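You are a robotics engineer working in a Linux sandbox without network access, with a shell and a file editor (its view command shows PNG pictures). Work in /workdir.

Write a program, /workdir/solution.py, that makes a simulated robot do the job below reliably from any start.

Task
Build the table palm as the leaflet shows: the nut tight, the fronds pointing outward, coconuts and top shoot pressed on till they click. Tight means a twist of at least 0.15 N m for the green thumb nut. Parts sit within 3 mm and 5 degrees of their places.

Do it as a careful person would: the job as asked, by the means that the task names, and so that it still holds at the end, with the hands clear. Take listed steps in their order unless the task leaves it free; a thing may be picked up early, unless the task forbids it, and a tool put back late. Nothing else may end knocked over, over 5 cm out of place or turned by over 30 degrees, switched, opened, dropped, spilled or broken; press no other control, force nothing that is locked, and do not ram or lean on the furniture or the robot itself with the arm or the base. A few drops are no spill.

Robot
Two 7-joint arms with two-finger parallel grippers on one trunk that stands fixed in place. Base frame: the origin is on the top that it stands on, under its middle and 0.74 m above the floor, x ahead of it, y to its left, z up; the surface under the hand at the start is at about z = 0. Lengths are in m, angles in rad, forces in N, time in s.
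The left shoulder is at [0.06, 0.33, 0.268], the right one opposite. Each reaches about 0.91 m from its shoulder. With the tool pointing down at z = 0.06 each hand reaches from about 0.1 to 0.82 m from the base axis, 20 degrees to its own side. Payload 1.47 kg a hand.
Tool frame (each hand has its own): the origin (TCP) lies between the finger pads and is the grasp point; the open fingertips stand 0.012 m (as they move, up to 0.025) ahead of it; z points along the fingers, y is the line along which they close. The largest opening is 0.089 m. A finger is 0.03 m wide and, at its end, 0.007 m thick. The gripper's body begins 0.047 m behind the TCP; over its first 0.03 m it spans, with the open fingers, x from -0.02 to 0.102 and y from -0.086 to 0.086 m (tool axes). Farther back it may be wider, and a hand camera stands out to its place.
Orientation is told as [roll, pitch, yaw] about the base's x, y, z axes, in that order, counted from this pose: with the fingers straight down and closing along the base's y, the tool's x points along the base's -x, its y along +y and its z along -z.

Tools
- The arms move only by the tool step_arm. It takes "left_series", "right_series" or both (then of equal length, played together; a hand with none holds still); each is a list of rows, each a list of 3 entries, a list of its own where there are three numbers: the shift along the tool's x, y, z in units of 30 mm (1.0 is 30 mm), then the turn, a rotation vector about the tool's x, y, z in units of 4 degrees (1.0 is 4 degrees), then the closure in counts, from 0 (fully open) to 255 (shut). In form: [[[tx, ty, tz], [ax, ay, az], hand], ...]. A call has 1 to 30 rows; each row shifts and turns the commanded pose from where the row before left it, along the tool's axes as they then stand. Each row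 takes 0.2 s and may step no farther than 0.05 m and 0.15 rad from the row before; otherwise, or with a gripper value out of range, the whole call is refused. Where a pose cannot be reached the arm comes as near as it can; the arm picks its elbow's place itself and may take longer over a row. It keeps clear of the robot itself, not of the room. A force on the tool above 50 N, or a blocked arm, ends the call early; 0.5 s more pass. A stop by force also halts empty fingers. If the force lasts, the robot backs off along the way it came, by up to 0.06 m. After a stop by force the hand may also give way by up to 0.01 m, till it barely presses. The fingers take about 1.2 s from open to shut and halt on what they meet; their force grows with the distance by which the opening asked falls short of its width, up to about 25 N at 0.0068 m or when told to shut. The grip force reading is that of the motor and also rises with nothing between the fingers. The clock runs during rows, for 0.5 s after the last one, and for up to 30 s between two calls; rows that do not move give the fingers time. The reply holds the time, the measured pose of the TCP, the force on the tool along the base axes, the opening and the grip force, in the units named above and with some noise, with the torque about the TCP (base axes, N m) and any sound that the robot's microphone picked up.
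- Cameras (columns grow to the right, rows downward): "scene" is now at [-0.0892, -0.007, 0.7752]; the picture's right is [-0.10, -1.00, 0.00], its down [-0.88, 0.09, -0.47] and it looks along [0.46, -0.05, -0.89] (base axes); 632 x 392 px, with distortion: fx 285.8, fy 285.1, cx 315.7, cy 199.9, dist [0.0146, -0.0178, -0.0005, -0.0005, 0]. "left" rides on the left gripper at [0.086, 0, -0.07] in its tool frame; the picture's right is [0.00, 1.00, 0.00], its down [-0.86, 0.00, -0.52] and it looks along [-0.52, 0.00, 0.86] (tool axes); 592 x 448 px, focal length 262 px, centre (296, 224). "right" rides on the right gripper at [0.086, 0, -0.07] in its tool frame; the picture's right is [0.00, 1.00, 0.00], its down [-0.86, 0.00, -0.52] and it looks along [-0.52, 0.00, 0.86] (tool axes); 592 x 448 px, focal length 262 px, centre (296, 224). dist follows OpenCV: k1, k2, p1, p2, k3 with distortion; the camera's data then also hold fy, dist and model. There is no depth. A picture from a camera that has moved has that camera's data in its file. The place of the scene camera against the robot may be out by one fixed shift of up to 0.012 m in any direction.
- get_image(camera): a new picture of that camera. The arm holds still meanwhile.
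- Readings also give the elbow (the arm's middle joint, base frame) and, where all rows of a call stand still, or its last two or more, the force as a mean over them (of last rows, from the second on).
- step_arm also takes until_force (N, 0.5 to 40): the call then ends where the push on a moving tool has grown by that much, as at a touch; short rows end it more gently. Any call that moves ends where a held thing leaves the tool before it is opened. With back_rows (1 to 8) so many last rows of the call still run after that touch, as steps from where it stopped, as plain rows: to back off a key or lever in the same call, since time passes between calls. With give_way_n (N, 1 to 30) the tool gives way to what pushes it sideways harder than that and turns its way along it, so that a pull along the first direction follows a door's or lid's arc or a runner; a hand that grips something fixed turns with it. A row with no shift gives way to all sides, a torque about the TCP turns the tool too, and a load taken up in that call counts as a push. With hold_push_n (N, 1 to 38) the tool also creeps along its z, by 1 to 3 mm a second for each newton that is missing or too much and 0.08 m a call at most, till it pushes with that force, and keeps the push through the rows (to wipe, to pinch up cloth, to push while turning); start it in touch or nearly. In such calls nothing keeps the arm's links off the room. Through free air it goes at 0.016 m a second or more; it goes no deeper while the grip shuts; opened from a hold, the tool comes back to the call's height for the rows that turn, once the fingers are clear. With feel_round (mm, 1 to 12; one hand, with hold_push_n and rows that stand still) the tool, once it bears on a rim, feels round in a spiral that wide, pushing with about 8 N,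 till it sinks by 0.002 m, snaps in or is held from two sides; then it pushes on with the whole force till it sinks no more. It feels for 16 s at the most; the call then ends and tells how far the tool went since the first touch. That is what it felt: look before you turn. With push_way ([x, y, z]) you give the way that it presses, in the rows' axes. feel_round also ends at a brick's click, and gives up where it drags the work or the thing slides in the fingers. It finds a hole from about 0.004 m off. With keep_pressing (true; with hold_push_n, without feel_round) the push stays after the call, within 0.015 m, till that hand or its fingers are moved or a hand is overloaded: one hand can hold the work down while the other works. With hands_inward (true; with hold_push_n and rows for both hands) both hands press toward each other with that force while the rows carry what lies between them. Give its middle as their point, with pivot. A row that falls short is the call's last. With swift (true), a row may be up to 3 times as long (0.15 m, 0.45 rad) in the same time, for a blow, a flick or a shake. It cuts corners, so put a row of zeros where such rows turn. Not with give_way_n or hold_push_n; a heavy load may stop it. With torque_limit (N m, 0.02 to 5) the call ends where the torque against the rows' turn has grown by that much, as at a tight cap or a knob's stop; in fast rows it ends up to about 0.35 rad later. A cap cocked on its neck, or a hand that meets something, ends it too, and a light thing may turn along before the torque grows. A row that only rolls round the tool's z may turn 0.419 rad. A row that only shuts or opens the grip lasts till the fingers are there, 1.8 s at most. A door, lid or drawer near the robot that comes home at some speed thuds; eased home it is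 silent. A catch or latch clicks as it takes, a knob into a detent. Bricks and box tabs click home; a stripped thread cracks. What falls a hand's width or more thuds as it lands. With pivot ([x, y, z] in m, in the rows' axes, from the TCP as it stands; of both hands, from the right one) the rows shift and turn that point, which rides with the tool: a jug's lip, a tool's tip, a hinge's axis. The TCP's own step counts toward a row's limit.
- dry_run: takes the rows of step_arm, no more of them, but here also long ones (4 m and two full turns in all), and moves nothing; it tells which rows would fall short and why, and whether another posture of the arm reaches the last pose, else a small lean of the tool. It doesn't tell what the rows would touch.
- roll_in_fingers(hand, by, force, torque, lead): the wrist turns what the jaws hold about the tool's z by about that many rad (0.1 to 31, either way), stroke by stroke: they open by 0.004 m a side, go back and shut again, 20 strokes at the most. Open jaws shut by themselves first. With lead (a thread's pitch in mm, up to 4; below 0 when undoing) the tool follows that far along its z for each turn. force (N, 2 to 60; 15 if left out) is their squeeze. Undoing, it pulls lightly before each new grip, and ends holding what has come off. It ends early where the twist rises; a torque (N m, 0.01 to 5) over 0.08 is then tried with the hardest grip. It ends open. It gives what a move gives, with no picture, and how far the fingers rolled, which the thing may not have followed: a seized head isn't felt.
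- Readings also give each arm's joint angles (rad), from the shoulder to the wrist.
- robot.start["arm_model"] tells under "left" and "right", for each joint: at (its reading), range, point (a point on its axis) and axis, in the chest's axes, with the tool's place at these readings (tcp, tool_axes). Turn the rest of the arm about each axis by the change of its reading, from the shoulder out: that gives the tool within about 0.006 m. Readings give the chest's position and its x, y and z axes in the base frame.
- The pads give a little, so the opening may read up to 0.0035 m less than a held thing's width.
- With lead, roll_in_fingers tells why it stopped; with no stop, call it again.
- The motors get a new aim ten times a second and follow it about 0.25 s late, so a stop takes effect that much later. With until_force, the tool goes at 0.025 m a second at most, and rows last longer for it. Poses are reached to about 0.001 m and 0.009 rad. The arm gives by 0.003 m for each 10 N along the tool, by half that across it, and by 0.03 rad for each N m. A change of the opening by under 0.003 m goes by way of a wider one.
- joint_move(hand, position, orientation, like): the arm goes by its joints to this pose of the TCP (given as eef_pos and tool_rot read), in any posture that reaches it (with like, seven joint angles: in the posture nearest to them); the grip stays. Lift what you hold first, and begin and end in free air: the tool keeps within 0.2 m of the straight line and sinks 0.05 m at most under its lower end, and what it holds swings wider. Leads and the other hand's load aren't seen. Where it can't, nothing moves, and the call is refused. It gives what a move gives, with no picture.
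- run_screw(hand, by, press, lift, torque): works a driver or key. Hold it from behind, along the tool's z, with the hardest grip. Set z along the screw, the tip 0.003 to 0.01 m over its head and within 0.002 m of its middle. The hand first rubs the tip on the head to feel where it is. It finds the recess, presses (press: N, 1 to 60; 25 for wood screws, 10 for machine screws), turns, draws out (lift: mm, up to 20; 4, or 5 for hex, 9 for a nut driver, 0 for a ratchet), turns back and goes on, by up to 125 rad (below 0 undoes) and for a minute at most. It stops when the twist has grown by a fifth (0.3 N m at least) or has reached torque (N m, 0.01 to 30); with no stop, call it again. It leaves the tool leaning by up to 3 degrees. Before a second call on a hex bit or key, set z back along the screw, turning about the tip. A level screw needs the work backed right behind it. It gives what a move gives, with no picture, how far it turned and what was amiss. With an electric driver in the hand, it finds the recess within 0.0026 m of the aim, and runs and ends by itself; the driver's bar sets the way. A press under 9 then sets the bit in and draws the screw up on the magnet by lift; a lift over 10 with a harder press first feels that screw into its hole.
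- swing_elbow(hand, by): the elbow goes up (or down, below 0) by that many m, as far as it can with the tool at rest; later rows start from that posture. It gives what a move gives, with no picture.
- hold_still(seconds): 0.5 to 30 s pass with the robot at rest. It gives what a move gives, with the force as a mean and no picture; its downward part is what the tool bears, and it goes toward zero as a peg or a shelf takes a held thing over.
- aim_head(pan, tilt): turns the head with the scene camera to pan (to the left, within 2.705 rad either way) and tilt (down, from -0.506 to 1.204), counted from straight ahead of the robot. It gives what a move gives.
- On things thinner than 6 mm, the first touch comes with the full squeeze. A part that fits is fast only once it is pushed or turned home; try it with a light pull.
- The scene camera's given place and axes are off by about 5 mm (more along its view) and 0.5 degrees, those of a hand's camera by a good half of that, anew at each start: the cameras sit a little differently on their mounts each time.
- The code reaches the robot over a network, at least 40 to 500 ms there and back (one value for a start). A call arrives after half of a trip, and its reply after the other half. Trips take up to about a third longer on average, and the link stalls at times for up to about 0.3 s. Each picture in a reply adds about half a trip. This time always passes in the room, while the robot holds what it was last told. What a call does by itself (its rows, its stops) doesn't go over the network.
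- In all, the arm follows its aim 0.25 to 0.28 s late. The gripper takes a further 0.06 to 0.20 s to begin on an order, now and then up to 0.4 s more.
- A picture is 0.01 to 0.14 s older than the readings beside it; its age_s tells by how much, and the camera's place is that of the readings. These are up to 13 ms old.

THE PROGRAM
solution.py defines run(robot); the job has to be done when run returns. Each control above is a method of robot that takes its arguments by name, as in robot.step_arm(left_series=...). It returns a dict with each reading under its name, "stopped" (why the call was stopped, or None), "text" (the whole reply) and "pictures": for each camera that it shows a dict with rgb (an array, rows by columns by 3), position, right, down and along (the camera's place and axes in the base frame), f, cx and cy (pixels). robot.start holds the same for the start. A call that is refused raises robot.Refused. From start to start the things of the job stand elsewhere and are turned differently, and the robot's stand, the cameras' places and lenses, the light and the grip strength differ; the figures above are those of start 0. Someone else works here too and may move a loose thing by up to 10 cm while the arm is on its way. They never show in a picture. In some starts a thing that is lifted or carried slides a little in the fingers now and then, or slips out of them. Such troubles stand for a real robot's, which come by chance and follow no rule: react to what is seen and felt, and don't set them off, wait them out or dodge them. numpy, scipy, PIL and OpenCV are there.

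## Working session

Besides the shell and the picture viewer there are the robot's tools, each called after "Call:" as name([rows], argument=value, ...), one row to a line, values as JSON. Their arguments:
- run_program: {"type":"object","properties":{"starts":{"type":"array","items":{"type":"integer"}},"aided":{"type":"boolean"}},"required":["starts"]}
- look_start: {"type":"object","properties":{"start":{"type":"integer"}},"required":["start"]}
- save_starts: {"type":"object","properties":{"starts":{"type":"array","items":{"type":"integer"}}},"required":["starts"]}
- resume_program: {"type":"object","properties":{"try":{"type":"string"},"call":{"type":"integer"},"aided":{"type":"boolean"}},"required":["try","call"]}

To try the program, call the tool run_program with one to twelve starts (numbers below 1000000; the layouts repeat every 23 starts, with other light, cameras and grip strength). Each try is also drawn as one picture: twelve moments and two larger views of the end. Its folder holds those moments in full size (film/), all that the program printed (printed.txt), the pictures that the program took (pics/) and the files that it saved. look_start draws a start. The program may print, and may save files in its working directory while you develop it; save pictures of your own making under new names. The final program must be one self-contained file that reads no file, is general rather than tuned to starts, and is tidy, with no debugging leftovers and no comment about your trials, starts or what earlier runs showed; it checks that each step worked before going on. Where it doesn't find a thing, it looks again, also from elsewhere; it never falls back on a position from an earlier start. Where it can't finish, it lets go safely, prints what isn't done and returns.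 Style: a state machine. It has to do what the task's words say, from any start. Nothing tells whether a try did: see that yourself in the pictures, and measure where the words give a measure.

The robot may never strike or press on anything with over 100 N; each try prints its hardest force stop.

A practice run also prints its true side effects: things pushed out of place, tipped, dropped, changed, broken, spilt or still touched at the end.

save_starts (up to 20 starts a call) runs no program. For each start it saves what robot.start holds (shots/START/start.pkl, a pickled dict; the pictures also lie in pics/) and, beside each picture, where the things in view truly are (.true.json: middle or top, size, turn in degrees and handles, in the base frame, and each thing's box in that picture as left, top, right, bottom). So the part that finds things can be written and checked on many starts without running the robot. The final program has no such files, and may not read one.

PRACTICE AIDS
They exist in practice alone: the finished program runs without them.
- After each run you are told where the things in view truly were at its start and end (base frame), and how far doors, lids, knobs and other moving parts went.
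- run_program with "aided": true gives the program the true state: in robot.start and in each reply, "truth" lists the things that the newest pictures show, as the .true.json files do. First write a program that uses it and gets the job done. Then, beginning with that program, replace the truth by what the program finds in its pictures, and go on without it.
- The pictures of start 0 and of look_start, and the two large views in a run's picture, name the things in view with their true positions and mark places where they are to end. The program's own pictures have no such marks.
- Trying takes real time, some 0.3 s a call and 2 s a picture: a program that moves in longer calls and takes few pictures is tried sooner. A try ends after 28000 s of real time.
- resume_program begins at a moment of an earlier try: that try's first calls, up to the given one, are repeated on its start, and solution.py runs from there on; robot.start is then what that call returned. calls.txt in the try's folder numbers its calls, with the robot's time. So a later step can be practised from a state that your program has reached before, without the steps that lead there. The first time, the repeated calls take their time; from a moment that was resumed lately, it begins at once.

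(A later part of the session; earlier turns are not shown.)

View /workdir/v/a.png

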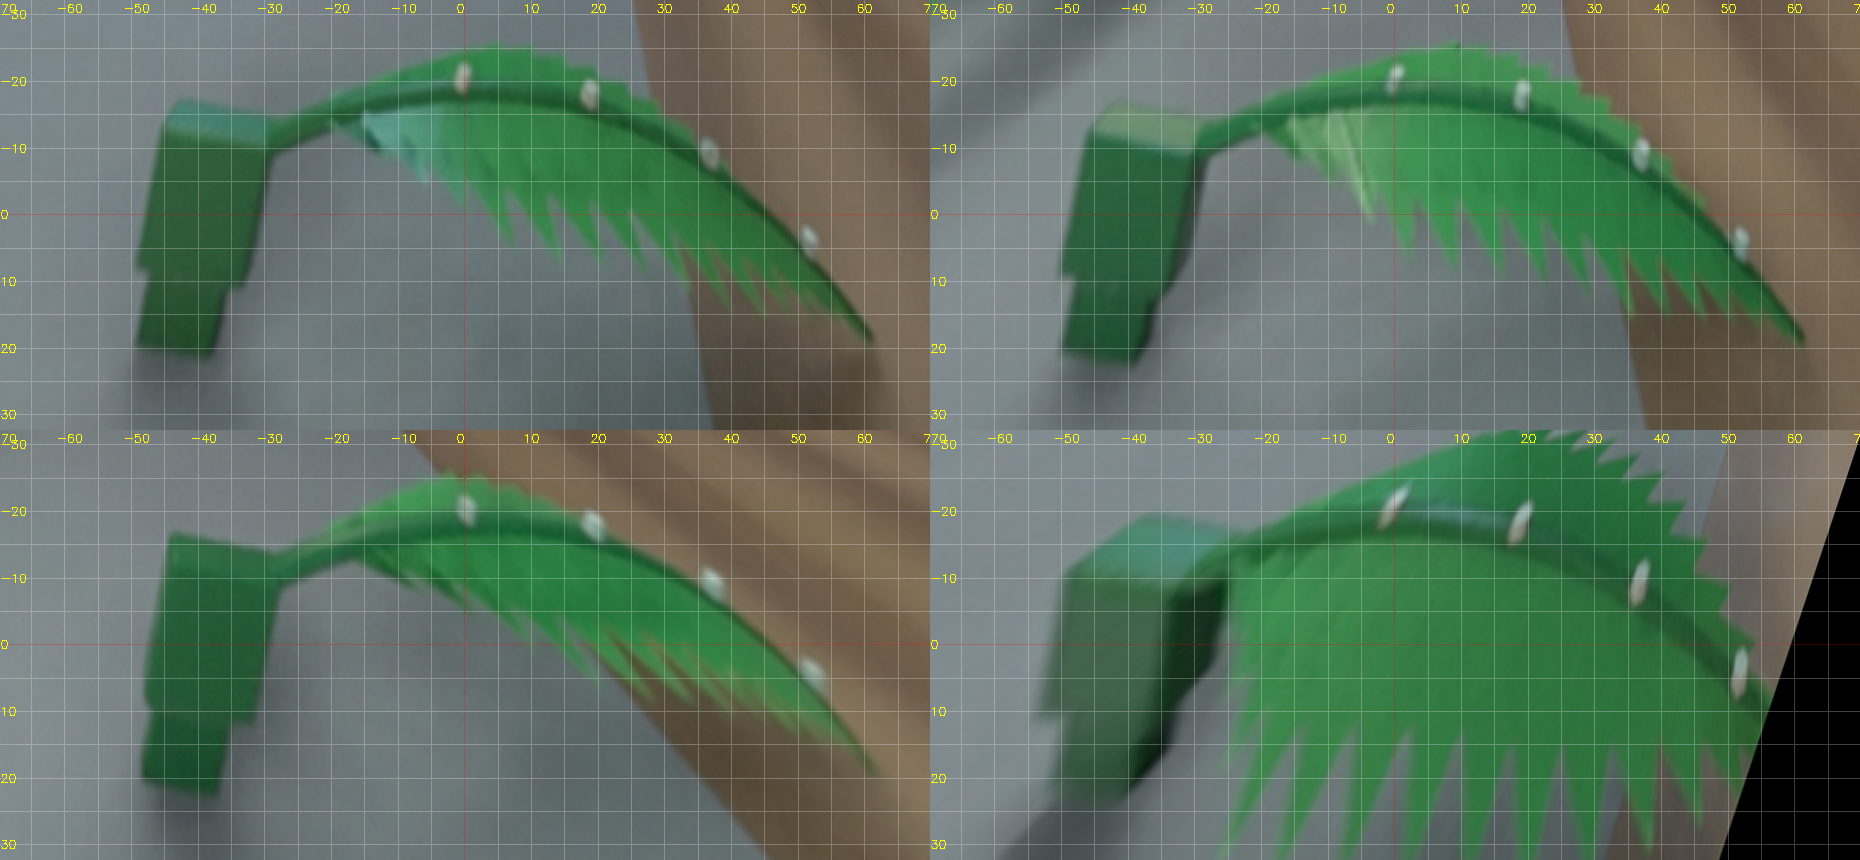

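```bash
cd /workdir/dev; wc -l src/*.py *.py; cat src/a_geometry.py src/b_arm.py
```

```text
   111 src/a_geometry.py
   180 src/b_arm.py
   146 src/c_view.py
    68 src/d_hand.py
   151 src/e_fit.py
    42 src/f_parts.py
   114 src/g_terrain.py
   148 src/h_table.py
    57 base.py
    47 cv0.py
    57 dbg.py
    26 e1.py
    37 e2.py
    33 e3.py
    25 e4.py
    38 e5.py
    16 e6.py
    13 e7.py
    17 e8.py
     8 ecommon.py
    58 edge0.py
    31 exp.py
  1024 lib.py
     8 mont.py
    64 rec.py
    66 t1.py
    13 t10.py
    26 t11.py
    10 t12.py
     9 t13.py
    19 t14.py
     9 t15.py
    25 t16.py
     8 t2.py
    14 t3.py
    40 t4.py
     6 t5.py
    20 t6.py
    30 t7.py
    18 t8.py
    25 t9.py
  2857 total
"""Builds the table palm: rings, collar, coconuts, crown, nut, fronds and top shoot."""
import itertools
from dataclasses import dataclass, field
from functools import cached_property, lru_cache

import cv2
import numpy as np
from scipy import ndimage
from scipy.spatial import ConvexHull
from scipy.spatial.transform import Rotation

MM = 0.001
DEG = np.pi / 180
DOWNWARD = np.diag([-1.0, 1.0, -1.0])


class Setback(Exception):
    """A step did not work out; the state machine decides how to go on."""


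# ---------------------------------------------------------------- geometry

def frame(position=(0, 0, 0), axes=np.eye(3)):
    pose = np.eye(4)
    pose[:3, :3], pose[:3, 3] = axes, position
    return pose


def shift(x=0.0, y=0.0, z=0.0):
    return frame((x, y, z))


def turn(x=0.0, y=0.0, z=0.0):
    return frame(axes=Rotation.from_rotvec((x, y, z)).as_matrix())


def inverse(pose):
    return np.linalg.inv(pose)


def carry(pose, points):
    """Points of a frame (or of a stack of frames) in the frame above it."""
    moved = np.asarray(points, float) @ np.swapaxes(pose[..., :3, :3], -1, -2)
    return moved + (pose[..., None, :3, 3] if np.ndim(points) > 1 else pose[..., :3, 3])


def spin(axes):
    return Rotation.from_matrix(axes[..., :3, :3]).as_rotvec()


def difference(pose, origin):
    """Shift and turn, along the base's axes, that lead from origin to pose."""
    return np.r_[pose[:3, 3] - origin[:3, 3], spin(pose[:3, :3] @ origin[:3, :3].T)]


def nudged(pose, change):
    return frame(pose[:3, 3] + change[:3], turn(*change[3:])[:3, :3] @ pose[:3, :3])


def norm(vectors):
    return np.linalg.norm(vectors, axis=-1)


def unit(vectors):
    return vectors / np.maximum(norm(vectors), 1e-12)[..., None]


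def wrap(angle, period=2 * np.pi):
    return (angle + period / 2) % period - period / 2


def heading(vector):
    return np.arctan2(vector[..., 1], vector[..., 0])


def angle_between(a, b):
    return np.arccos(np.clip(np.sum(unit(np.asarray(a, float)) * unit(np.asarray(b, float)), axis=-1), -1, 1))


def tool_pose(position, yaw, tilt=0.0, roll=0.0):
    """Fingers down, the camera on the side `yaw`; a positive tilt raises the camera."""
    return shift(*position) @ turn(z=yaw + np.pi) @ turn(x=roll, y=tilt) @ frame(axes=DOWNWARD)


def tool_angles(pose):
    """The yaw, tilt and roll that tool_pose takes."""
    axes = pose[..., :3, :3] @ DOWNWARD
    yaw = np.arctan2(axes[..., 1, 0] - axes[..., 0, 1], axes[..., 0, 0] + axes[..., 1, 1])
    lean = spin(Rotation.from_rotvec(np.multiply.outer(-yaw, (0, 0, 1.0))).as_matrix() @ axes)
    return wrap(yaw - np.pi), lean[..., 1], lean[..., 0]


def straight(start, goal, step=0.03, swing=0.1):
    """Poses on the straight way from start to goal, the start left out."""
    change = difference(goal, start)
    count = int(max(1, np.ceil(norm(change[:3]) / step - 1e-6), np.ceil(norm(change[3:]) / swing - 1e-6)))
    return [nudged(start, change * k / count) for k in range(1, count + 1)]


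def circle(radius, z, corners=36, centre=(0, 0)):
    angles = np.arange(corners) * 2 * np.pi / corners
    return np.c_[centre[0] + radius * np.cos(angles), centre[1] + radius * np.sin(angles), np.full(corners, z)]


def lathe(*profile, corners=36):
    return np.vstack([circle(radius, z, corners) for radius, z in profile])


def grid(xs, ys, zs):
    return np.array(list(itertools.product(xs, ys, zs)), float)


# ---------------------------------------------------------------- arms

OPEN, SHUT = 0.0885, 0.0
ROWS_PER_CALL = 30


def fingertip(gap):
    """How far the fingertips stand ahead of the TCP at this opening."""
    return np.interp(gap, [0, .008, .019, .037, .054, .072, .0885],
                     [.0238, .0243, .0244, .0236, .0214, .0175, .0113])


class Arm:
    """One arm: its kinematics, the pose it was last told, and its moves."""

    def __init__(self, robot, side):
        self.robot, self.side, self.readings = robot, side, robot.start
        model = robot.start["arm_model"][side]
        chest = frame(robot.start["chest position"], np.transpose(robot.start["chest axes"]))
        self.rest = np.array(model["at"])
        self.limits = np.array(model["range"])
        self.axes = unit(np.array(model["axis"]) @ chest[:3, :3].T)
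        self.pivots = carry(chest, model["point"])
        self.rest_pose = chest @ frame(model["tcp"], Rotation.from_matrix(np.transpose(model["tool_axes"])).as_matrix())
        self.shoulder = self.pivots[0]
        self.outward = np.sign(self.shoulder[1])
        self.bias = np.zeros(3)
        self.mount = np.eye(4)
        self.closure = 0
        self.aim, self.aim_weight = self.pose, 1

    @property
    def pose(self):
        axes = Rotation.from_euler("xyz", self.readings[self.side + "_tool_rot"]).as_matrix()
        return frame(self.bias + self.readings[self.side + "_eef_pos"], axes @ DOWNWARD)

    @property
    def joints(self):
        return np.array(self.readings[self.side + "_joint angles"])

    @property
    def gap(self):
        return self.readings[self.side + "_finger_gap"]

    @property
    def force(self):
        return np.array(self.readings[self.side + "_ft_force"])

    def chain(self, joints):
        """Tool poses, joint axes and joint pivots for a stack of postures."""
        link = np.tile(np.eye(4), (len(joints), 1, 1))
        axes, pivots = [], []
        for axis, pivot, angles in zip(self.axes, self.pivots, (joints - self.rest).T):
            axes.append(link[:, :3, :3] @ axis)
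            pivots.append(carry(link, pivot))
            hinge = np.tile(np.eye(4), (len(joints), 1, 1))
            hinge[:, :3, :3] = Rotation.from_rotvec(np.outer(angles, axis)).as_matrix()
            hinge[:, :3, 3] = pivot - hinge[:, :3, :3] @ pivot
            link = link @ hinge
        return link @ self.rest_pose, np.stack(axes, 1), np.stack(pivots, 1)

    def postures(self, poses):
        """Joint angles for a stack of tool poses, and each one's room to the arm's limits (below 0: out of reach)."""
        wrists = poses[:, :3, 3] - 0.15 * poses[:, :3, 2] - self.shoulder
        bearing = heading(wrists)
        twist = wrap(tool_angles(poses)[0] - bearing)
        lean = np.arcsin(np.clip(np.sum(poses[:, :2, 2] * unit(wrists[:, :2]), axis=1), -1, 1))
        zero = np.zeros(len(poses))
        lift = np.interp(norm(wrists[:, :2]), [0.2, 0.45, 0.72], [-0.5, 0.2, 0.9])
        bend = np.interp(norm(wrists[:, :2]), [0.2, 0.45, 0.72], [2.9, 2.2, 1.0])
        joints = np.c_[-self.outward * bearing, lift, zero, bend, zero, np.pi - lift - bend - lean,
                       self.outward * twist]
        free = [0, 1, 3, 4, 5, 6]
        for _ in range(14):
            reached, axes, pivots = self.chain(joints)
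            error = np.c_[poses[:, :3, 3] - reached[:, :3, 3],
                          0.3 * spin(poses[:, :3, :3] @ np.swapaxes(reached[:, :3, :3], 1, 2))]
            levers = np.concatenate([np.cross(axes, reached[:, None, :3, 3] - pivots), 0.3 * axes], 2)[:, free]
            normal = levers @ np.swapaxes(levers, 1, 2) + 1e-4 * np.eye(6)
            step = np.linalg.solve(normal, levers @ error[..., None])[..., 0]
            joints[:, free] += step / np.maximum(1, np.abs(step).max(1) / 0.5)[:, None]
        room = np.minimum(joints - self.limits[:, 0], self.limits[:, 1] - joints)
        room[:, 3] = np.minimum(room[:, 3], joints[:, 3] - 0.45)
        room[:, 6] -= 0.1
        return joints, np.where(norm(error) < 1 * MM, room.min(1), -1.0)

    def polar(self, pose, wound=None):
        """Radius, bearing and height about the shoulder, the hand's twist against that bearing, tilt and roll."""
        offset = pose[:3, 3] - self.shoulder
        yaw, tilt, roll = tool_angles(pose)
        twist = yaw - heading(offset)
        near = 0.0 if wound is None else self.outward * wound
        return np.array([norm(offset[:2]), heading(offset), pose[2, 3], near + wrap(twist - near), tilt, roll])

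    def from_polar(self, radius, bearing, height, twist=0.0, tilt=0.0, roll=0.0):
        x, y = self.shoulder[:2] + radius * np.array([np.cos(bearing), np.sin(bearing)])
        return tool_pose((x, y, height), bearing + twist, tilt, roll)

    def sweep(self, stations):
        """Poses that lead round the shoulder from one polar station through the others."""
        poses = []
        for start, end in zip(stations, stations[1:]):
            change = end - start
            length = norm(np.array([change[0], change[1] * max(start[0], end[0]), change[2]]))
            turning = max(abs(change[1] + change[3]), abs(change[3]), abs(change[1])) + norm(change[4:])
            count = int(max(1, np.ceil(length / 0.034), np.ceil(turning / 0.135)))
            poses += [self.from_polar(*(start + change * k / count)) for k in range(1, count + 1)]
        return poses

    def arc(self, goal):
        """Poses that lead to goal without winding the wrist past its ends."""
        return self.sweep([self.polar(self.aim, self.joints[6]), self.polar(goal)])

    def rows(self, poses, start=None):
        rows, before = [], self.aim if start is None else start
        for pose in poses:
            step = inverse(before) @ pose
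            rows.append([(step[:3, 3] / 0.03).tolist(), (spin(step) / (4 * DEG)).tolist(), self.closure])
            before = pose
        return rows

    def reaches(self, poses):
        """Whether the robot itself says that it can follow these poses."""
        stride = int(np.ceil(len(poses) / ROWS_PER_CALL))
        reply = self.robot.dry_run(**{self.side + "_series": self.rows(poses[::-1][::stride][::-1])})
        return not reply.get(self.side + " hand would fall short")

    def note(self, reply, aim=None):
        """Takes a reply in; without `aim` the commanded pose is unknown and is taken from the readings."""
        self.readings = reply
        if aim is None:
            self.aim, self.aim_weight = self.pose, 1
        else:
            self.aim = aim
        return reply

    def play(self, poses, settle=1, **options):
        """Follows the poses, a row each; gives the last reply."""
        poses = list(poses) + [poses[-1]] * settle
        for first in range(0, len(poses), ROWS_PER_CALL):
            part = poses[first:first + ROWS_PER_CALL]
            reply = self.robot.step_arm(**{self.side + "_series": self.rows(part)}, **options)
            if reply["stopped"] or fell_short(reply) or "hold_push_n" in options or "give_way_n" in options:
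                return self.note(reply)
            self.note(reply, part[-1])
        return reply

    def glide(self, goal, step=0.03, **options):
        return self.play(straight(self.aim, goal, step), **options)

    def set_gap(self, gap):
        self.closure = 255 if gap <= SHUT else int(np.clip(round((0.0905 - gap) / 0.000358), 0, 255))
        return self.play([self.aim], settle=0)

    def look(self):
        view = View(self.robot.get_image(camera=self.side)["pictures"][self.side], self)
        correction = 0.6 * np.clip(view.tool[:3, 3] - self.pose[:3, 3], -1.5 * MM, 1.5 * MM)
        self.bias, self.aim = self.bias + correction, shift(*correction) @ self.aim
        return view


def fell_short(reply):
    return "out of reach" in reply["text"]


def play_together(paths, settle=1):
    """Moves both arms at once, each along its own poses."""
    length = max(len(poses) for poses in paths.values()) + settle
    paths = {arm: list(poses) + [poses[-1]] * (length - len(poses)) for arm, poses in paths.items()}
    for first in range(0, length, ROWS_PER_CALL):
        parts = {arm: poses[first:first + ROWS_PER_CALL] for arm, poses in paths.items()}
        reply = next(iter(paths)).robot.step_arm(**{arm.side + "_series": arm.rows(parts[arm]) for arm in paths})
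        spoilt = reply["stopped"] or fell_short(reply)
        for arm in paths:
            arm.note(reply, None if spoilt else parts[arm][-1])
        if spoilt:
            return False
    return True
```

```bash
cd /workdir/dev; cat src/c_view.py src/d_hand.py
```

```text
# ---------------------------------------------------------------- pictures

LENS = shift(0.086, 0, -0.07) @ turn(y=-31.14 * DEG) @ turn(z=90 * DEG)


def camera_frame(picture):
    axes = np.array([picture["right"], picture["down"], picture["along"]], float).T
    return frame(picture["position"], Rotation.from_matrix(axes).as_matrix())


def hue(colours):
    """Red and blue against green, on a log scale: a colour without its brightness."""
    logs = np.log(np.maximum(colours, 0) + 4)
    return logs[..., [0, 2]] - logs[..., 1:2]


def sample(image, pixels):
    pixels = np.asarray(pixels, np.float32)
    flat = pixels.reshape(len(pixels), -1, 2)
    return cv2.remap(image, flat, None, cv2.INTER_LINEAR).reshape(pixels.shape[:-1] + image.shape[2:])


class View:
    """A picture from a hand's camera."""

    def __init__(self, picture, arm):
        self.arm, self.gap = arm, arm.gap
        self.rgb = np.ascontiguousarray(picture["rgb"])
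        self.size = np.array(self.rgb.shape[1::-1])
        self.focal = picture["f"]
        self.centre = np.array([picture["cx"], picture["cy"]]) - 0.5
        self.told = camera_frame(picture)
        self.tool = self.told @ inverse(LENS)

    @cached_property
    def colour(self):
        return cv2.GaussianBlur(self.rgb.astype(np.float32), (0, 0), 0.6)

    @cached_property
    def free(self):
        """The pixels that the hand does not hide."""
        free = np.zeros(self.rgb.shape[:2], np.uint8)
        free[3:-3, 3:-3] = 1
        for solid in hand_solids(self.gap)[:5]:
            self.paint(free, carry(self.tool, solid), 0)
        return cv2.erode(free, np.ones((3, 3)))

    @cached_property
    def edges(self):
        """How clear an edge (0 to 255) lies at each pixel, across each of eight directions."""
        across, down = (cv2.Sobel(self.colour, -1, *order, scale=1 / 8) for order in ((1, 0), (0, 1)))
        xx, xy, yy = (cv2.transform(a * b, np.ones((1, 3))) for a, b in ((across, across), (across, down), (down, down)))
        total = np.sqrt(xx + yy)
        directions = np.arange(8) * np.pi / 8
        along = [np.cos(a) ** 2 * xx + np.sin(2 * a) * xy + np.sin(a) ** 2 * yy for a in directions]
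        slopes = [np.maximum(total * (np.maximum(square, 0) / (xx + yy + 1e-6)) ** 2 - 1, 0) for square in along]
        return np.array([255 * slope / (slope + 4) for slope in slopes], np.uint8)

    @cached_property
    def white_spots(self):
        """Pixel positions of small bright dots."""
        pale = self.rgb.min(2).astype(np.float32)
        peak = cv2.GaussianBlur(pale, (0, 0), 1.2) - cv2.GaussianBlur(pale, (0, 0), 2.4)
        rows, columns = np.nonzero((peak == cv2.dilate(peak, np.ones((3, 3)))) & (peak > 3) & (self.free > 0))
        spots = []
        for index, (dy, dx) in ((columns, (0, 1)), (rows, (1, 0))):
            before, here, after = (peak[rows + k * dy, columns + k * dx] for k in (-1, 0, 1))
            spots.append(index + (after - before) / (2 * (2 * here - before - after) + 1e-6))
        spots = np.column_stack(spots)
        if not len(spots):
            return spots
        round_about = sample(pale, spots[:, None] + circle(4.0, 0, 12)[:, :2])
        centre = sample(pale, spots)
        return spots[np.sort(round_about)[:, -2] < centre - 0.5 * (centre - np.median(round_about, 1))]

    @property
    def pose(self):
        return self.told @ self.arm.mount

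    @property
    def eye(self):
        return self.pose[:3, 3]

    def local(self, points):
        pose = self.pose
        return (np.asarray(points) - pose[:3, 3]) @ pose[:3, :3]

    def project(self, points):
        local = self.local(points)
        return local[..., :2] / np.maximum(local[..., 2:], 1e-3) * self.focal + self.centre

    def rays(self, pixels):
        flat = (np.asarray(pixels, float) - self.centre) / self.focal
        return np.concatenate([flat, np.ones(flat.shape[:-1] + (1,))], -1) @ self.pose[:3, :3].T

    def on_level(self, pixels, z):
        rays = self.rays(pixels)
        return self.eye + rays * ((z - self.eye[2]) / np.minimum(rays[..., 2], -1e-3))[..., None]

    def paint(self, image, points, value):
        """Fills the outline of a convex solid."""
        outline = cv2.convexHull(np.clip(self.project(points) * 16, -1e6, 1e6).astype(np.int32))
        cv2.fillConvexPoly(image, outline, value, shift=4)

    def level_map(self, z):
        """The matrix that takes (x, y, 1) on the level z to pixels."""
        lens = np.array([[self.focal, 0, self.centre[0]], [0, self.focal, self.centre[1]], [0, 0, 1]])
        seen = inverse(self.pose)[:3]
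        return lens @ np.c_[seen[:, :2], seen[:, 2] * z + seen[:, 3]]


def surface_points(views):
    """Points on the things in three pictures taken side by side, by sweeping a level through the room."""
    first, others = views[0], views[1:]
    size, above = tuple(first.size), first.eye[2]
    baseline = max(norm(view.eye - first.eye) for view in others)
    levels = [-0.04]
    while levels[-1] < above - 0.11:
        depth = above - levels[-1]
        levels.append(levels[-1] + depth ** 2 / first.focal / baseline * (0.8 + 4 * max(levels[-1], 0) / above))
    levels = np.r_[np.linspace(-0.9, -0.6, 4), levels]
    detail = [view.colour - cv2.GaussianBlur(view.colour, (0, 0), 2.5) for view in views]
    detail = [image * cv2.erode(view.free, np.ones((9, 9)))[..., None] for image, view in zip(detail, views)]
    costs = np.empty((len(levels), size[1], size[0]), np.float32)
    add_up = np.ones((1, 3), np.float32)
    strength = cv2.blur(cv2.transform(np.abs(detail[0]), add_up), (7, 7))
    for cost, z in zip(costs, levels):
        misfits = []
        for view, image in zip(others, detail[1:]):
            warp = view.level_map(z) @ np.linalg.inv(first.level_map(z))
            moved = cv2.warpPerspective(image, warp, size, flags=cv2.INTER_LINEAR | cv2.WARP_INVERSE_MAP)
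            misfits.append(cv2.blur(cv2.transform(cv2.absdiff(moved, detail[0]), add_up), (7, 7)))
        cost[:] = (misfits[0] + misfits[1] + np.maximum(*misfits)) / 3
    best = np.clip(costs.argmin(0), 1, len(levels) - 2)
    before, least, after = (np.take_along_axis(costs, (best + k)[None], 0)[0] for k in (-1, 0, 1))
    fine = best + np.clip((before - after) / (2 * np.maximum(before, after) - 2 * least + 1e-6), -0.5, 0.5)
    for k in range(-2, 3):
        np.put_along_axis(costs, np.clip(best + k, 0, len(levels) - 1)[None], np.inf, 0)
    sure = (least < 0.72 * costs.min(0)) & (least < 0.7 * strength) & (best > 4) & (first.free > 0)
    sure &= np.abs(cv2.medianBlur(fine.astype(np.float32), 5) - fine) < 1
    patches, _ = ndimage.label(sure & (ndimage.maximum_filter(best * sure, 3) - best <= 2))
    sure = (np.bincount(patches.ravel())[patches] > 40 + 7000 * np.maximum(levels[best], 0) ** 2) & (patches > 0)
    rows, columns = np.nonzero(sure)
    return first.on_level(np.c_[columns, rows], np.interp(fine[sure], np.arange(len(levels)), levels))


# ---------------------------------------------------------------- the hand's own shape

def hand_solids(gap):
    """Corners of convex pieces that make up the hand, in the tool's frame."""
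    tip, half = fingertip(gap), gap / 2
    solids = []
    for side in (1, -1):
        finger = np.vstack([grid((-.016, .016), (half + .0016, half + .007), (tip - .0013, tip - .038)),
                            grid((-.0145, .0145), (half,), (tip, tip - .036)),
                            grid((-.008, .008), (half + .012,), (tip - .015, tip - .04))])
        link = np.vstack([grid((-.012, .012), (half + .004, half + .017), (tip - .038,)),
                          grid((-.015, .015), (max(half - .006, 0), half + .038), (tip - .064,)),
                          grid((-.019, .019), (0, .055 + .7 * half), (-.068,)),
                          grid((-.022, .022), (0, .052), (-.1,))])
        solids += [finger * (1, side, 1), link * (1, side, 1)]
    body = np.vstack([grid((-.02, .02), (-.045, .045), (-.047,)), grid((-.0375, .0375), (-.052, .052), (-.085, -.155))])
    camera = grid((.07, .106), (-.022, .022), (-.058, -.105))
    bracket = grid((.03, .09), (-.022, .022), (-.095, -.15))
    wrist = lathe((.045, -.15), (.045, -.3), corners=8)
    return solids + [body, camera, bracket, wrist]


def finger_shape(gap):
    """The two pads and the plates that bear them, as the hand's camera sees them."""
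    tip, half = fingertip(gap), gap / 2
    rounding = circle(2.5 * MM, 0, 12)[:, :2]
    pad = [(x + dx, y, tip + z + dz) for x, y, z in grid((-.012, .012), (half, half + .002), (-.0025, -.032))
           for dx, dz in rounding]
    plate = grid((-.0159, .0159), (half + .0016, half + .0069), (tip - .0013, tip - .036))
    return Shape("fingers", [np.array(solid) * (1, side, 1) for solid in (pad, plate) for side in (1, -1)])


def calibrate(arm, views):
    """Finds how the camera really sits on the hand, from pictures of the open fingers."""
    fingers, tip = finger_shape(np.mean([view.gap for view in views])), fingertip(OPEN)
    placed, best = np.eye(4), -1.0
    for depth in np.arange(-20, 21, 2.5) * MM:
        trial = shift(*(LENS[:3, 2] * depth))
        evidence = []
        for view in views:
            points, normals, _ = fingers.outline(view, view.tool @ trial)
            pixels = view.project(carry(view.tool @ trial, points))
            dark = np.clip((110 - view.colour.max(2)) / 40, 0, 1)
            ends = points[:, 2] > tip - np.where(points[:, 0] > 0, 0.012, 0.03)
            evidence.append(edge_evidence(view, dark, pixels[ends], normals[ends], 36))
        evidence = np.mean(evidence, 0)
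        if evidence.max() > best:
            best, offset = evidence.max(), np.unravel_index(evidence.argmax(), evidence.shape)[::-1]
            distance = views[0].local(carry(views[0].tool @ trial, (0, 0, tip - 0.008)))[2]
            placed = shift(*(LENS[:3, :2] @ (np.array(offset) - 36) * distance / views[0].focal)) @ trial
    start, change = placed @ shift(z=tip), np.zeros(6)
    for reach in (4, 3, 2, 1.5):
        found = []
        for view in views:
            match = matches(fingers, view.tool @ nudged(start, change) @ shift(z=-tip), view, reach,
                            np.ones_like(view.rgb[..., 0]))
            match[3] *= match[0][:, 2] > tip - np.where(match[0][:, 0] > 0, 0.012, 0.03)
            found.append(match)

        def residuals(values):
            trial = nudged(start, values) @ shift(z=-tip)
            return np.concatenate([misfit(view, view.tool @ trial, match) for view, match in zip(views, found)])

        change = solve(residuals, change, np.array([.005] * 3 + [.002, .002, .002]), reach / 5)
    arm.mount = inverse(LENS) @ inverse(nudged(start, change) @ shift(z=-tip)) @ LENS
    return best
```

```bash
cd /workdir/dev; cat src/e_fit.py src/f_parts.py
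```

```text
# ---------------------------------------------------------------- fitting shapes to pictures

@dataclass(eq=False)
class Shape:
    """A thing made of convex solids, with the rims of its holes (marks) and its white dots (spots)."""
    name: str
    solids: list
    hue: tuple = (0, 0)
    marks: list = field(default_factory=list)
    spots: np.ndarray = field(default_factory=lambda: np.zeros((0, 3)))
    period: float = 0.0
    rests: list = field(default_factory=list)

    @cached_property
    def corners(self):
        return np.vstack(self.solids)

    @cached_property
    def middle(self):
        return (self.corners.min(0) + self.corners.max(0)) / 2

    @cached_property
    def radius(self):
        return norm(self.corners - self.middle).max()

    @cached_property
    def faces(self):
        return [np.unique(ConvexHull(solid).equations.round(7), axis=0) for solid in self.solids]

    def hides(self, points, eye):
        """Which points (in the shape's frame) the shape itself hides from the eye."""
        hidden = np.zeros(len(points), bool)
        for faces in self.faces:
            closing = (points - eye) @ faces[:, :3].T
            share = -(faces[:, :3] @ eye + faces[:, 3] + 0.3 * MM) / np.where(closing == 0, 1e-12, closing)
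            enter = np.where(closing <= 0, share, -np.inf).max(1)
            leave = np.where(closing > 0, share, np.inf).min(1)
            hidden |= (enter < leave) & (enter < 1) & (leave > 0)
        return hidden

    def outline(self, view, pose, spacing=1.5, marks=True):
        """Points along the silhouette and the visible marks, with their outward normals in the picture."""
        loops = [solid[cv2.convexHull(view.project(carry(pose, solid)).astype(np.float32), returnPoints=False)[:, 0]]
                 for solid in self.solids]
        outer = sum(map(len, loops))
        loops += self.marks if marks else []
        starts, ends = np.vstack(loops), np.vstack([np.roll(loop, -1, 0) for loop in loops])
        sides = view.project(carry(pose, ends)) - view.project(carry(pose, starts))
        lengths = np.minimum(norm(sides), 600)
        travelled = np.arange(spacing / 2, lengths.sum() - 1e-6, spacing)
        side = np.searchsorted(np.cumsum(lengths), travelled)
        share = 1 - (np.cumsum(lengths)[side] - travelled) / lengths[side]
        points = starts[side] + (ends - starts)[side] * share[:, None]
        normals = unit(sides[side] @ [[0, -1], [1, 0]])
        is_outer = side < outer
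        keep = np.ones(len(points), bool)
        if len(self.solids) > 1 and len(points):
            covered = np.zeros(view.rgb.shape[:2], np.uint8)
            for solid in self.solids:
                view.paint(covered, carry(pose, solid), 255)
            keep = ~is_outer | (sample(covered, view.project(carry(pose, points)) + 1.6 * normals) < 150)
        if not is_outer.all():
            keep[~is_outer] = ~self.hides(points[~is_outer], carry(inverse(pose), view.eye))
        return points[keep], normals[keep], is_outer[keep]

    def seen_spots(self, view, pose):
        if not len(self.spots):
            return self.spots
        spots = self.spots[~self.hides(self.spots, carry(inverse(pose), view.eye))]
        return spots[sample(view.free, view.project(carry(pose, spots))) > 0] if len(spots) else spots


def edge_evidence(view, likeness, pixels, normals, reach):
    """For each shift of an outline by up to `reach` pixels: how well it lies on edges with the right colour inside."""
    width, height = view.size
    steps = np.arange(-reach, reach + 1)

    def shifted(points):
        columns, rows = np.rint(points).astype(int).T[..., None] + steps
        return np.clip(rows, 0, height - 1)[:, :, None] * width + np.clip(columns, 0, width - 1)[:, None, :]

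    direction = np.rint(heading(normals) / (np.pi / 8)).astype(int) % 8
    edges = view.edges.ravel()[shifted(pixels) + direction[:, None, None] * width * height]
    return (edges * likeness.ravel()[shifted(pixels - 1.6 * normals)]).sum(0) / 255 / max(len(pixels), 1)


def nearest_edges(view, pixels, normals, reach):
    """How far along each normal the likeliest edge lies, and how strong it is."""
    steps = np.arange(-reach - 0.75, reach + 0.76, 0.25)
    profiles = sample(view.colour, pixels[:, None] + normals[:, None] * steps[:, None])
    slopes, steps = norm(profiles[:, 4:] - profiles[:, :-4]), steps[2:-2]
    peaks = (slopes[:, 1:-1] >= slopes[:, 2:]) & (slopes[:, 1:-1] >= slopes[:, :-2])
    merit = peaks * np.sqrt(slopes[:, 1:-1]) * np.exp(-0.5 * (steps[1:-1] / reach) ** 2)
    best = merit.argmax(1) + 1
    before, here, after = (slopes[np.arange(len(pixels)), best + k] for k in (-1, 0, 1))
    offsets = steps[best] + 0.25 * np.clip((after - before) / (2 * (2 * here - before - after) + 1e-6), -1, 1)
    return offsets, here * (merit.max(1) > 0)


def matches(shape, pose, view, reach, free=None):
    """Points of the shape, the pixels that they belong at, the directions in which these hold, and weights."""
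    free = view.free if free is None else free
    points, normals, _ = shape.outline(view, pose)
    found = [(np.zeros((0, 3)), np.zeros((0, 2)), np.zeros((0, 2)), np.zeros(0))]
    if len(points):
        pixels = view.project(carry(pose, points))
        offsets, strength = nearest_edges(view, pixels, normals, reach)
        pixels = pixels + normals * offsets[:, None]
        found.append((points, pixels, normals, np.clip((strength - 2) / 10, 0, 1) * (sample(free, pixels) > 0)))
    spots = shape.seen_spots(view, pose)
    if len(spots) and len(view.white_spots):
        distances = norm(view.project(carry(pose, spots))[:, None] - view.white_spots)
        pixels, weights = view.white_spots[distances.argmin(1)], 3.0 * (distances.min(1) < reach + 0.5)
        found += [(spots, pixels, np.tile(axis, (len(spots), 1)), weights) for axis in np.eye(2)]
    return [np.concatenate(column) for column in zip(*found)]


def misfit(view, pose, match):
    points, pixels, normals, weights = match
    return np.sum((view.project(carry(pose, points)) - pixels) * normals, axis=1) * weights


def solve(residuals, start, spread, scale):
    """Robust least squares for changes whose likely sizes are `spread`, going on from `start`."""
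    values = np.array(start, float)
    for _ in range(3):
        errors = residuals(values)
        slopes = np.column_stack([(residuals(values + step) - errors) / 1e-5 for step in 1e-5 * np.eye(len(values))])
        slopes = slopes * spread
        weighted = slopes.T / (1 + (errors / scale) ** 2) / (4 * scale) ** 2
        normal = weighted @ slopes + np.eye(len(values))
        values -= spread * np.linalg.solve(normal, weighted @ errors + values / spread)
    return values


def refine(shape, pose, views, spread, reaches=(5, 3, 2, 1.5), pivot=None):
    """The pose near the given one that fits the pictures best; `spread` is its leeway (shift, turn; base axes)."""
    pivot = shift(*(shape.middle if pivot is None else pivot))
    start, back = pose @ pivot, inverse(pivot)
    change, spread = np.zeros(6), np.asarray(spread, float)
    for reach in reaches:
        found = [matches(shape, nudged(start, change) @ back, view, reach) for view in views]

        def residuals(values):
            trial = nudged(start, values) @ back
            return np.concatenate([misfit(view, trial, match) for view, match in zip(views, found)])

        change = solve(residuals, change, spread, reach / 5)
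    return nudged(start, change) @ back


# ---------------------------------------------------------------- the parts (sizes in mm)

def turned(*profile, corners=24):
    return lathe(*profile, corners=corners) * MM


def hole(radius, z, centre=(0, 0)):
    return circle(radius, z, 16, centre) * MM


def leaning(*degrees):
    return [turn(y=angle * DEG) for angle in degrees]


def ring_shape(name, half_width, dot_radius, colour):
    corner = half_width / np.cos(15 * DEG)
    body = carry(turn(z=15 * DEG), turned((corner, 0.4), (corner, 15.6), corners=12))
    dots = carry(turn(z=15 * DEG), circle(dot_radius, 15.9, 12) * MM)
    return Shape(name, [body], colour, [hole(4.5, 15.6)], dots, 30 * DEG, leaning(0, 180, 90))


RINGS = [ring_shape("large ring", 25.1, 21.5, (0.34, -0.24)),
         ring_shape("medium ring", 21.1, 17.5, (0.47, -0.58)),
         ring_shape("small ring", 17.4, 13.5, (0.2, -0.67))]
BASE = Shape("base", [turned((61.8, 0), (61.8, 14), corners=36), turned((4, 14), (4, 186), (3, 187), corners=12)],
             (0.13, -0.27), rests=leaning(0))
COLLAR = Shape("collar", [turned((35, 0), (35, 7), corners=36), turned((11, 7), (11, 30))], (0.28, -0.18),
               [hole(4.5, 30)] + [hole(3.85, 7, centre[:2]) for centre in circle(26.6, 0, 3)],
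               period=120 * DEG, rests=leaning(0, 180, 136))
CROWN = Shape("crown", [turned((42.4, 0), (42.4, 14), corners=36), turned((14, 14), (14, 26))], (-0.75, -0.56),
              [hole(4.5, 26)] + [carry(turn(z=k * 60 * DEG), grid((23.4, 38.4), (-3.5, 3.5), (14,))[[0, 1, 3, 2]] * MM)
                                 for k in range(6)], period=60 * DEG, rests=leaning(0, 180, 157))
NUT = Shape("nut", [turned((9, 0), (9, 6)), turned((12.5, 6), (12.5, 20))], (-0.7, -0.4), [hole(4.6, 20)],
            rests=leaning(0, 180, 90))
COCONUT = Shape("coconut", [turned((2.8, 0), (2.8, 6), corners=12),
                            turned((4, 5.5), (10.2, 12), (10.2, 21), (7, 25.5), (2, 28))], (0.33, -0.33),
                rests=leaning(0, 57, 90, 135))
SHOOT = Shape("top shoot", [turned((3.5, 0), (3.5, 7), corners=12), turned((6.8, 7), (6.8, 23))], (-0.4, -0.9),
              rests=leaning(0, 85))
FROND = Shape("frond", [grid((-9, 100), (-17, 17), (0, 49)) * MM], (-0.7, -0.55), period=2 * np.pi, rests=leaning(11))
```

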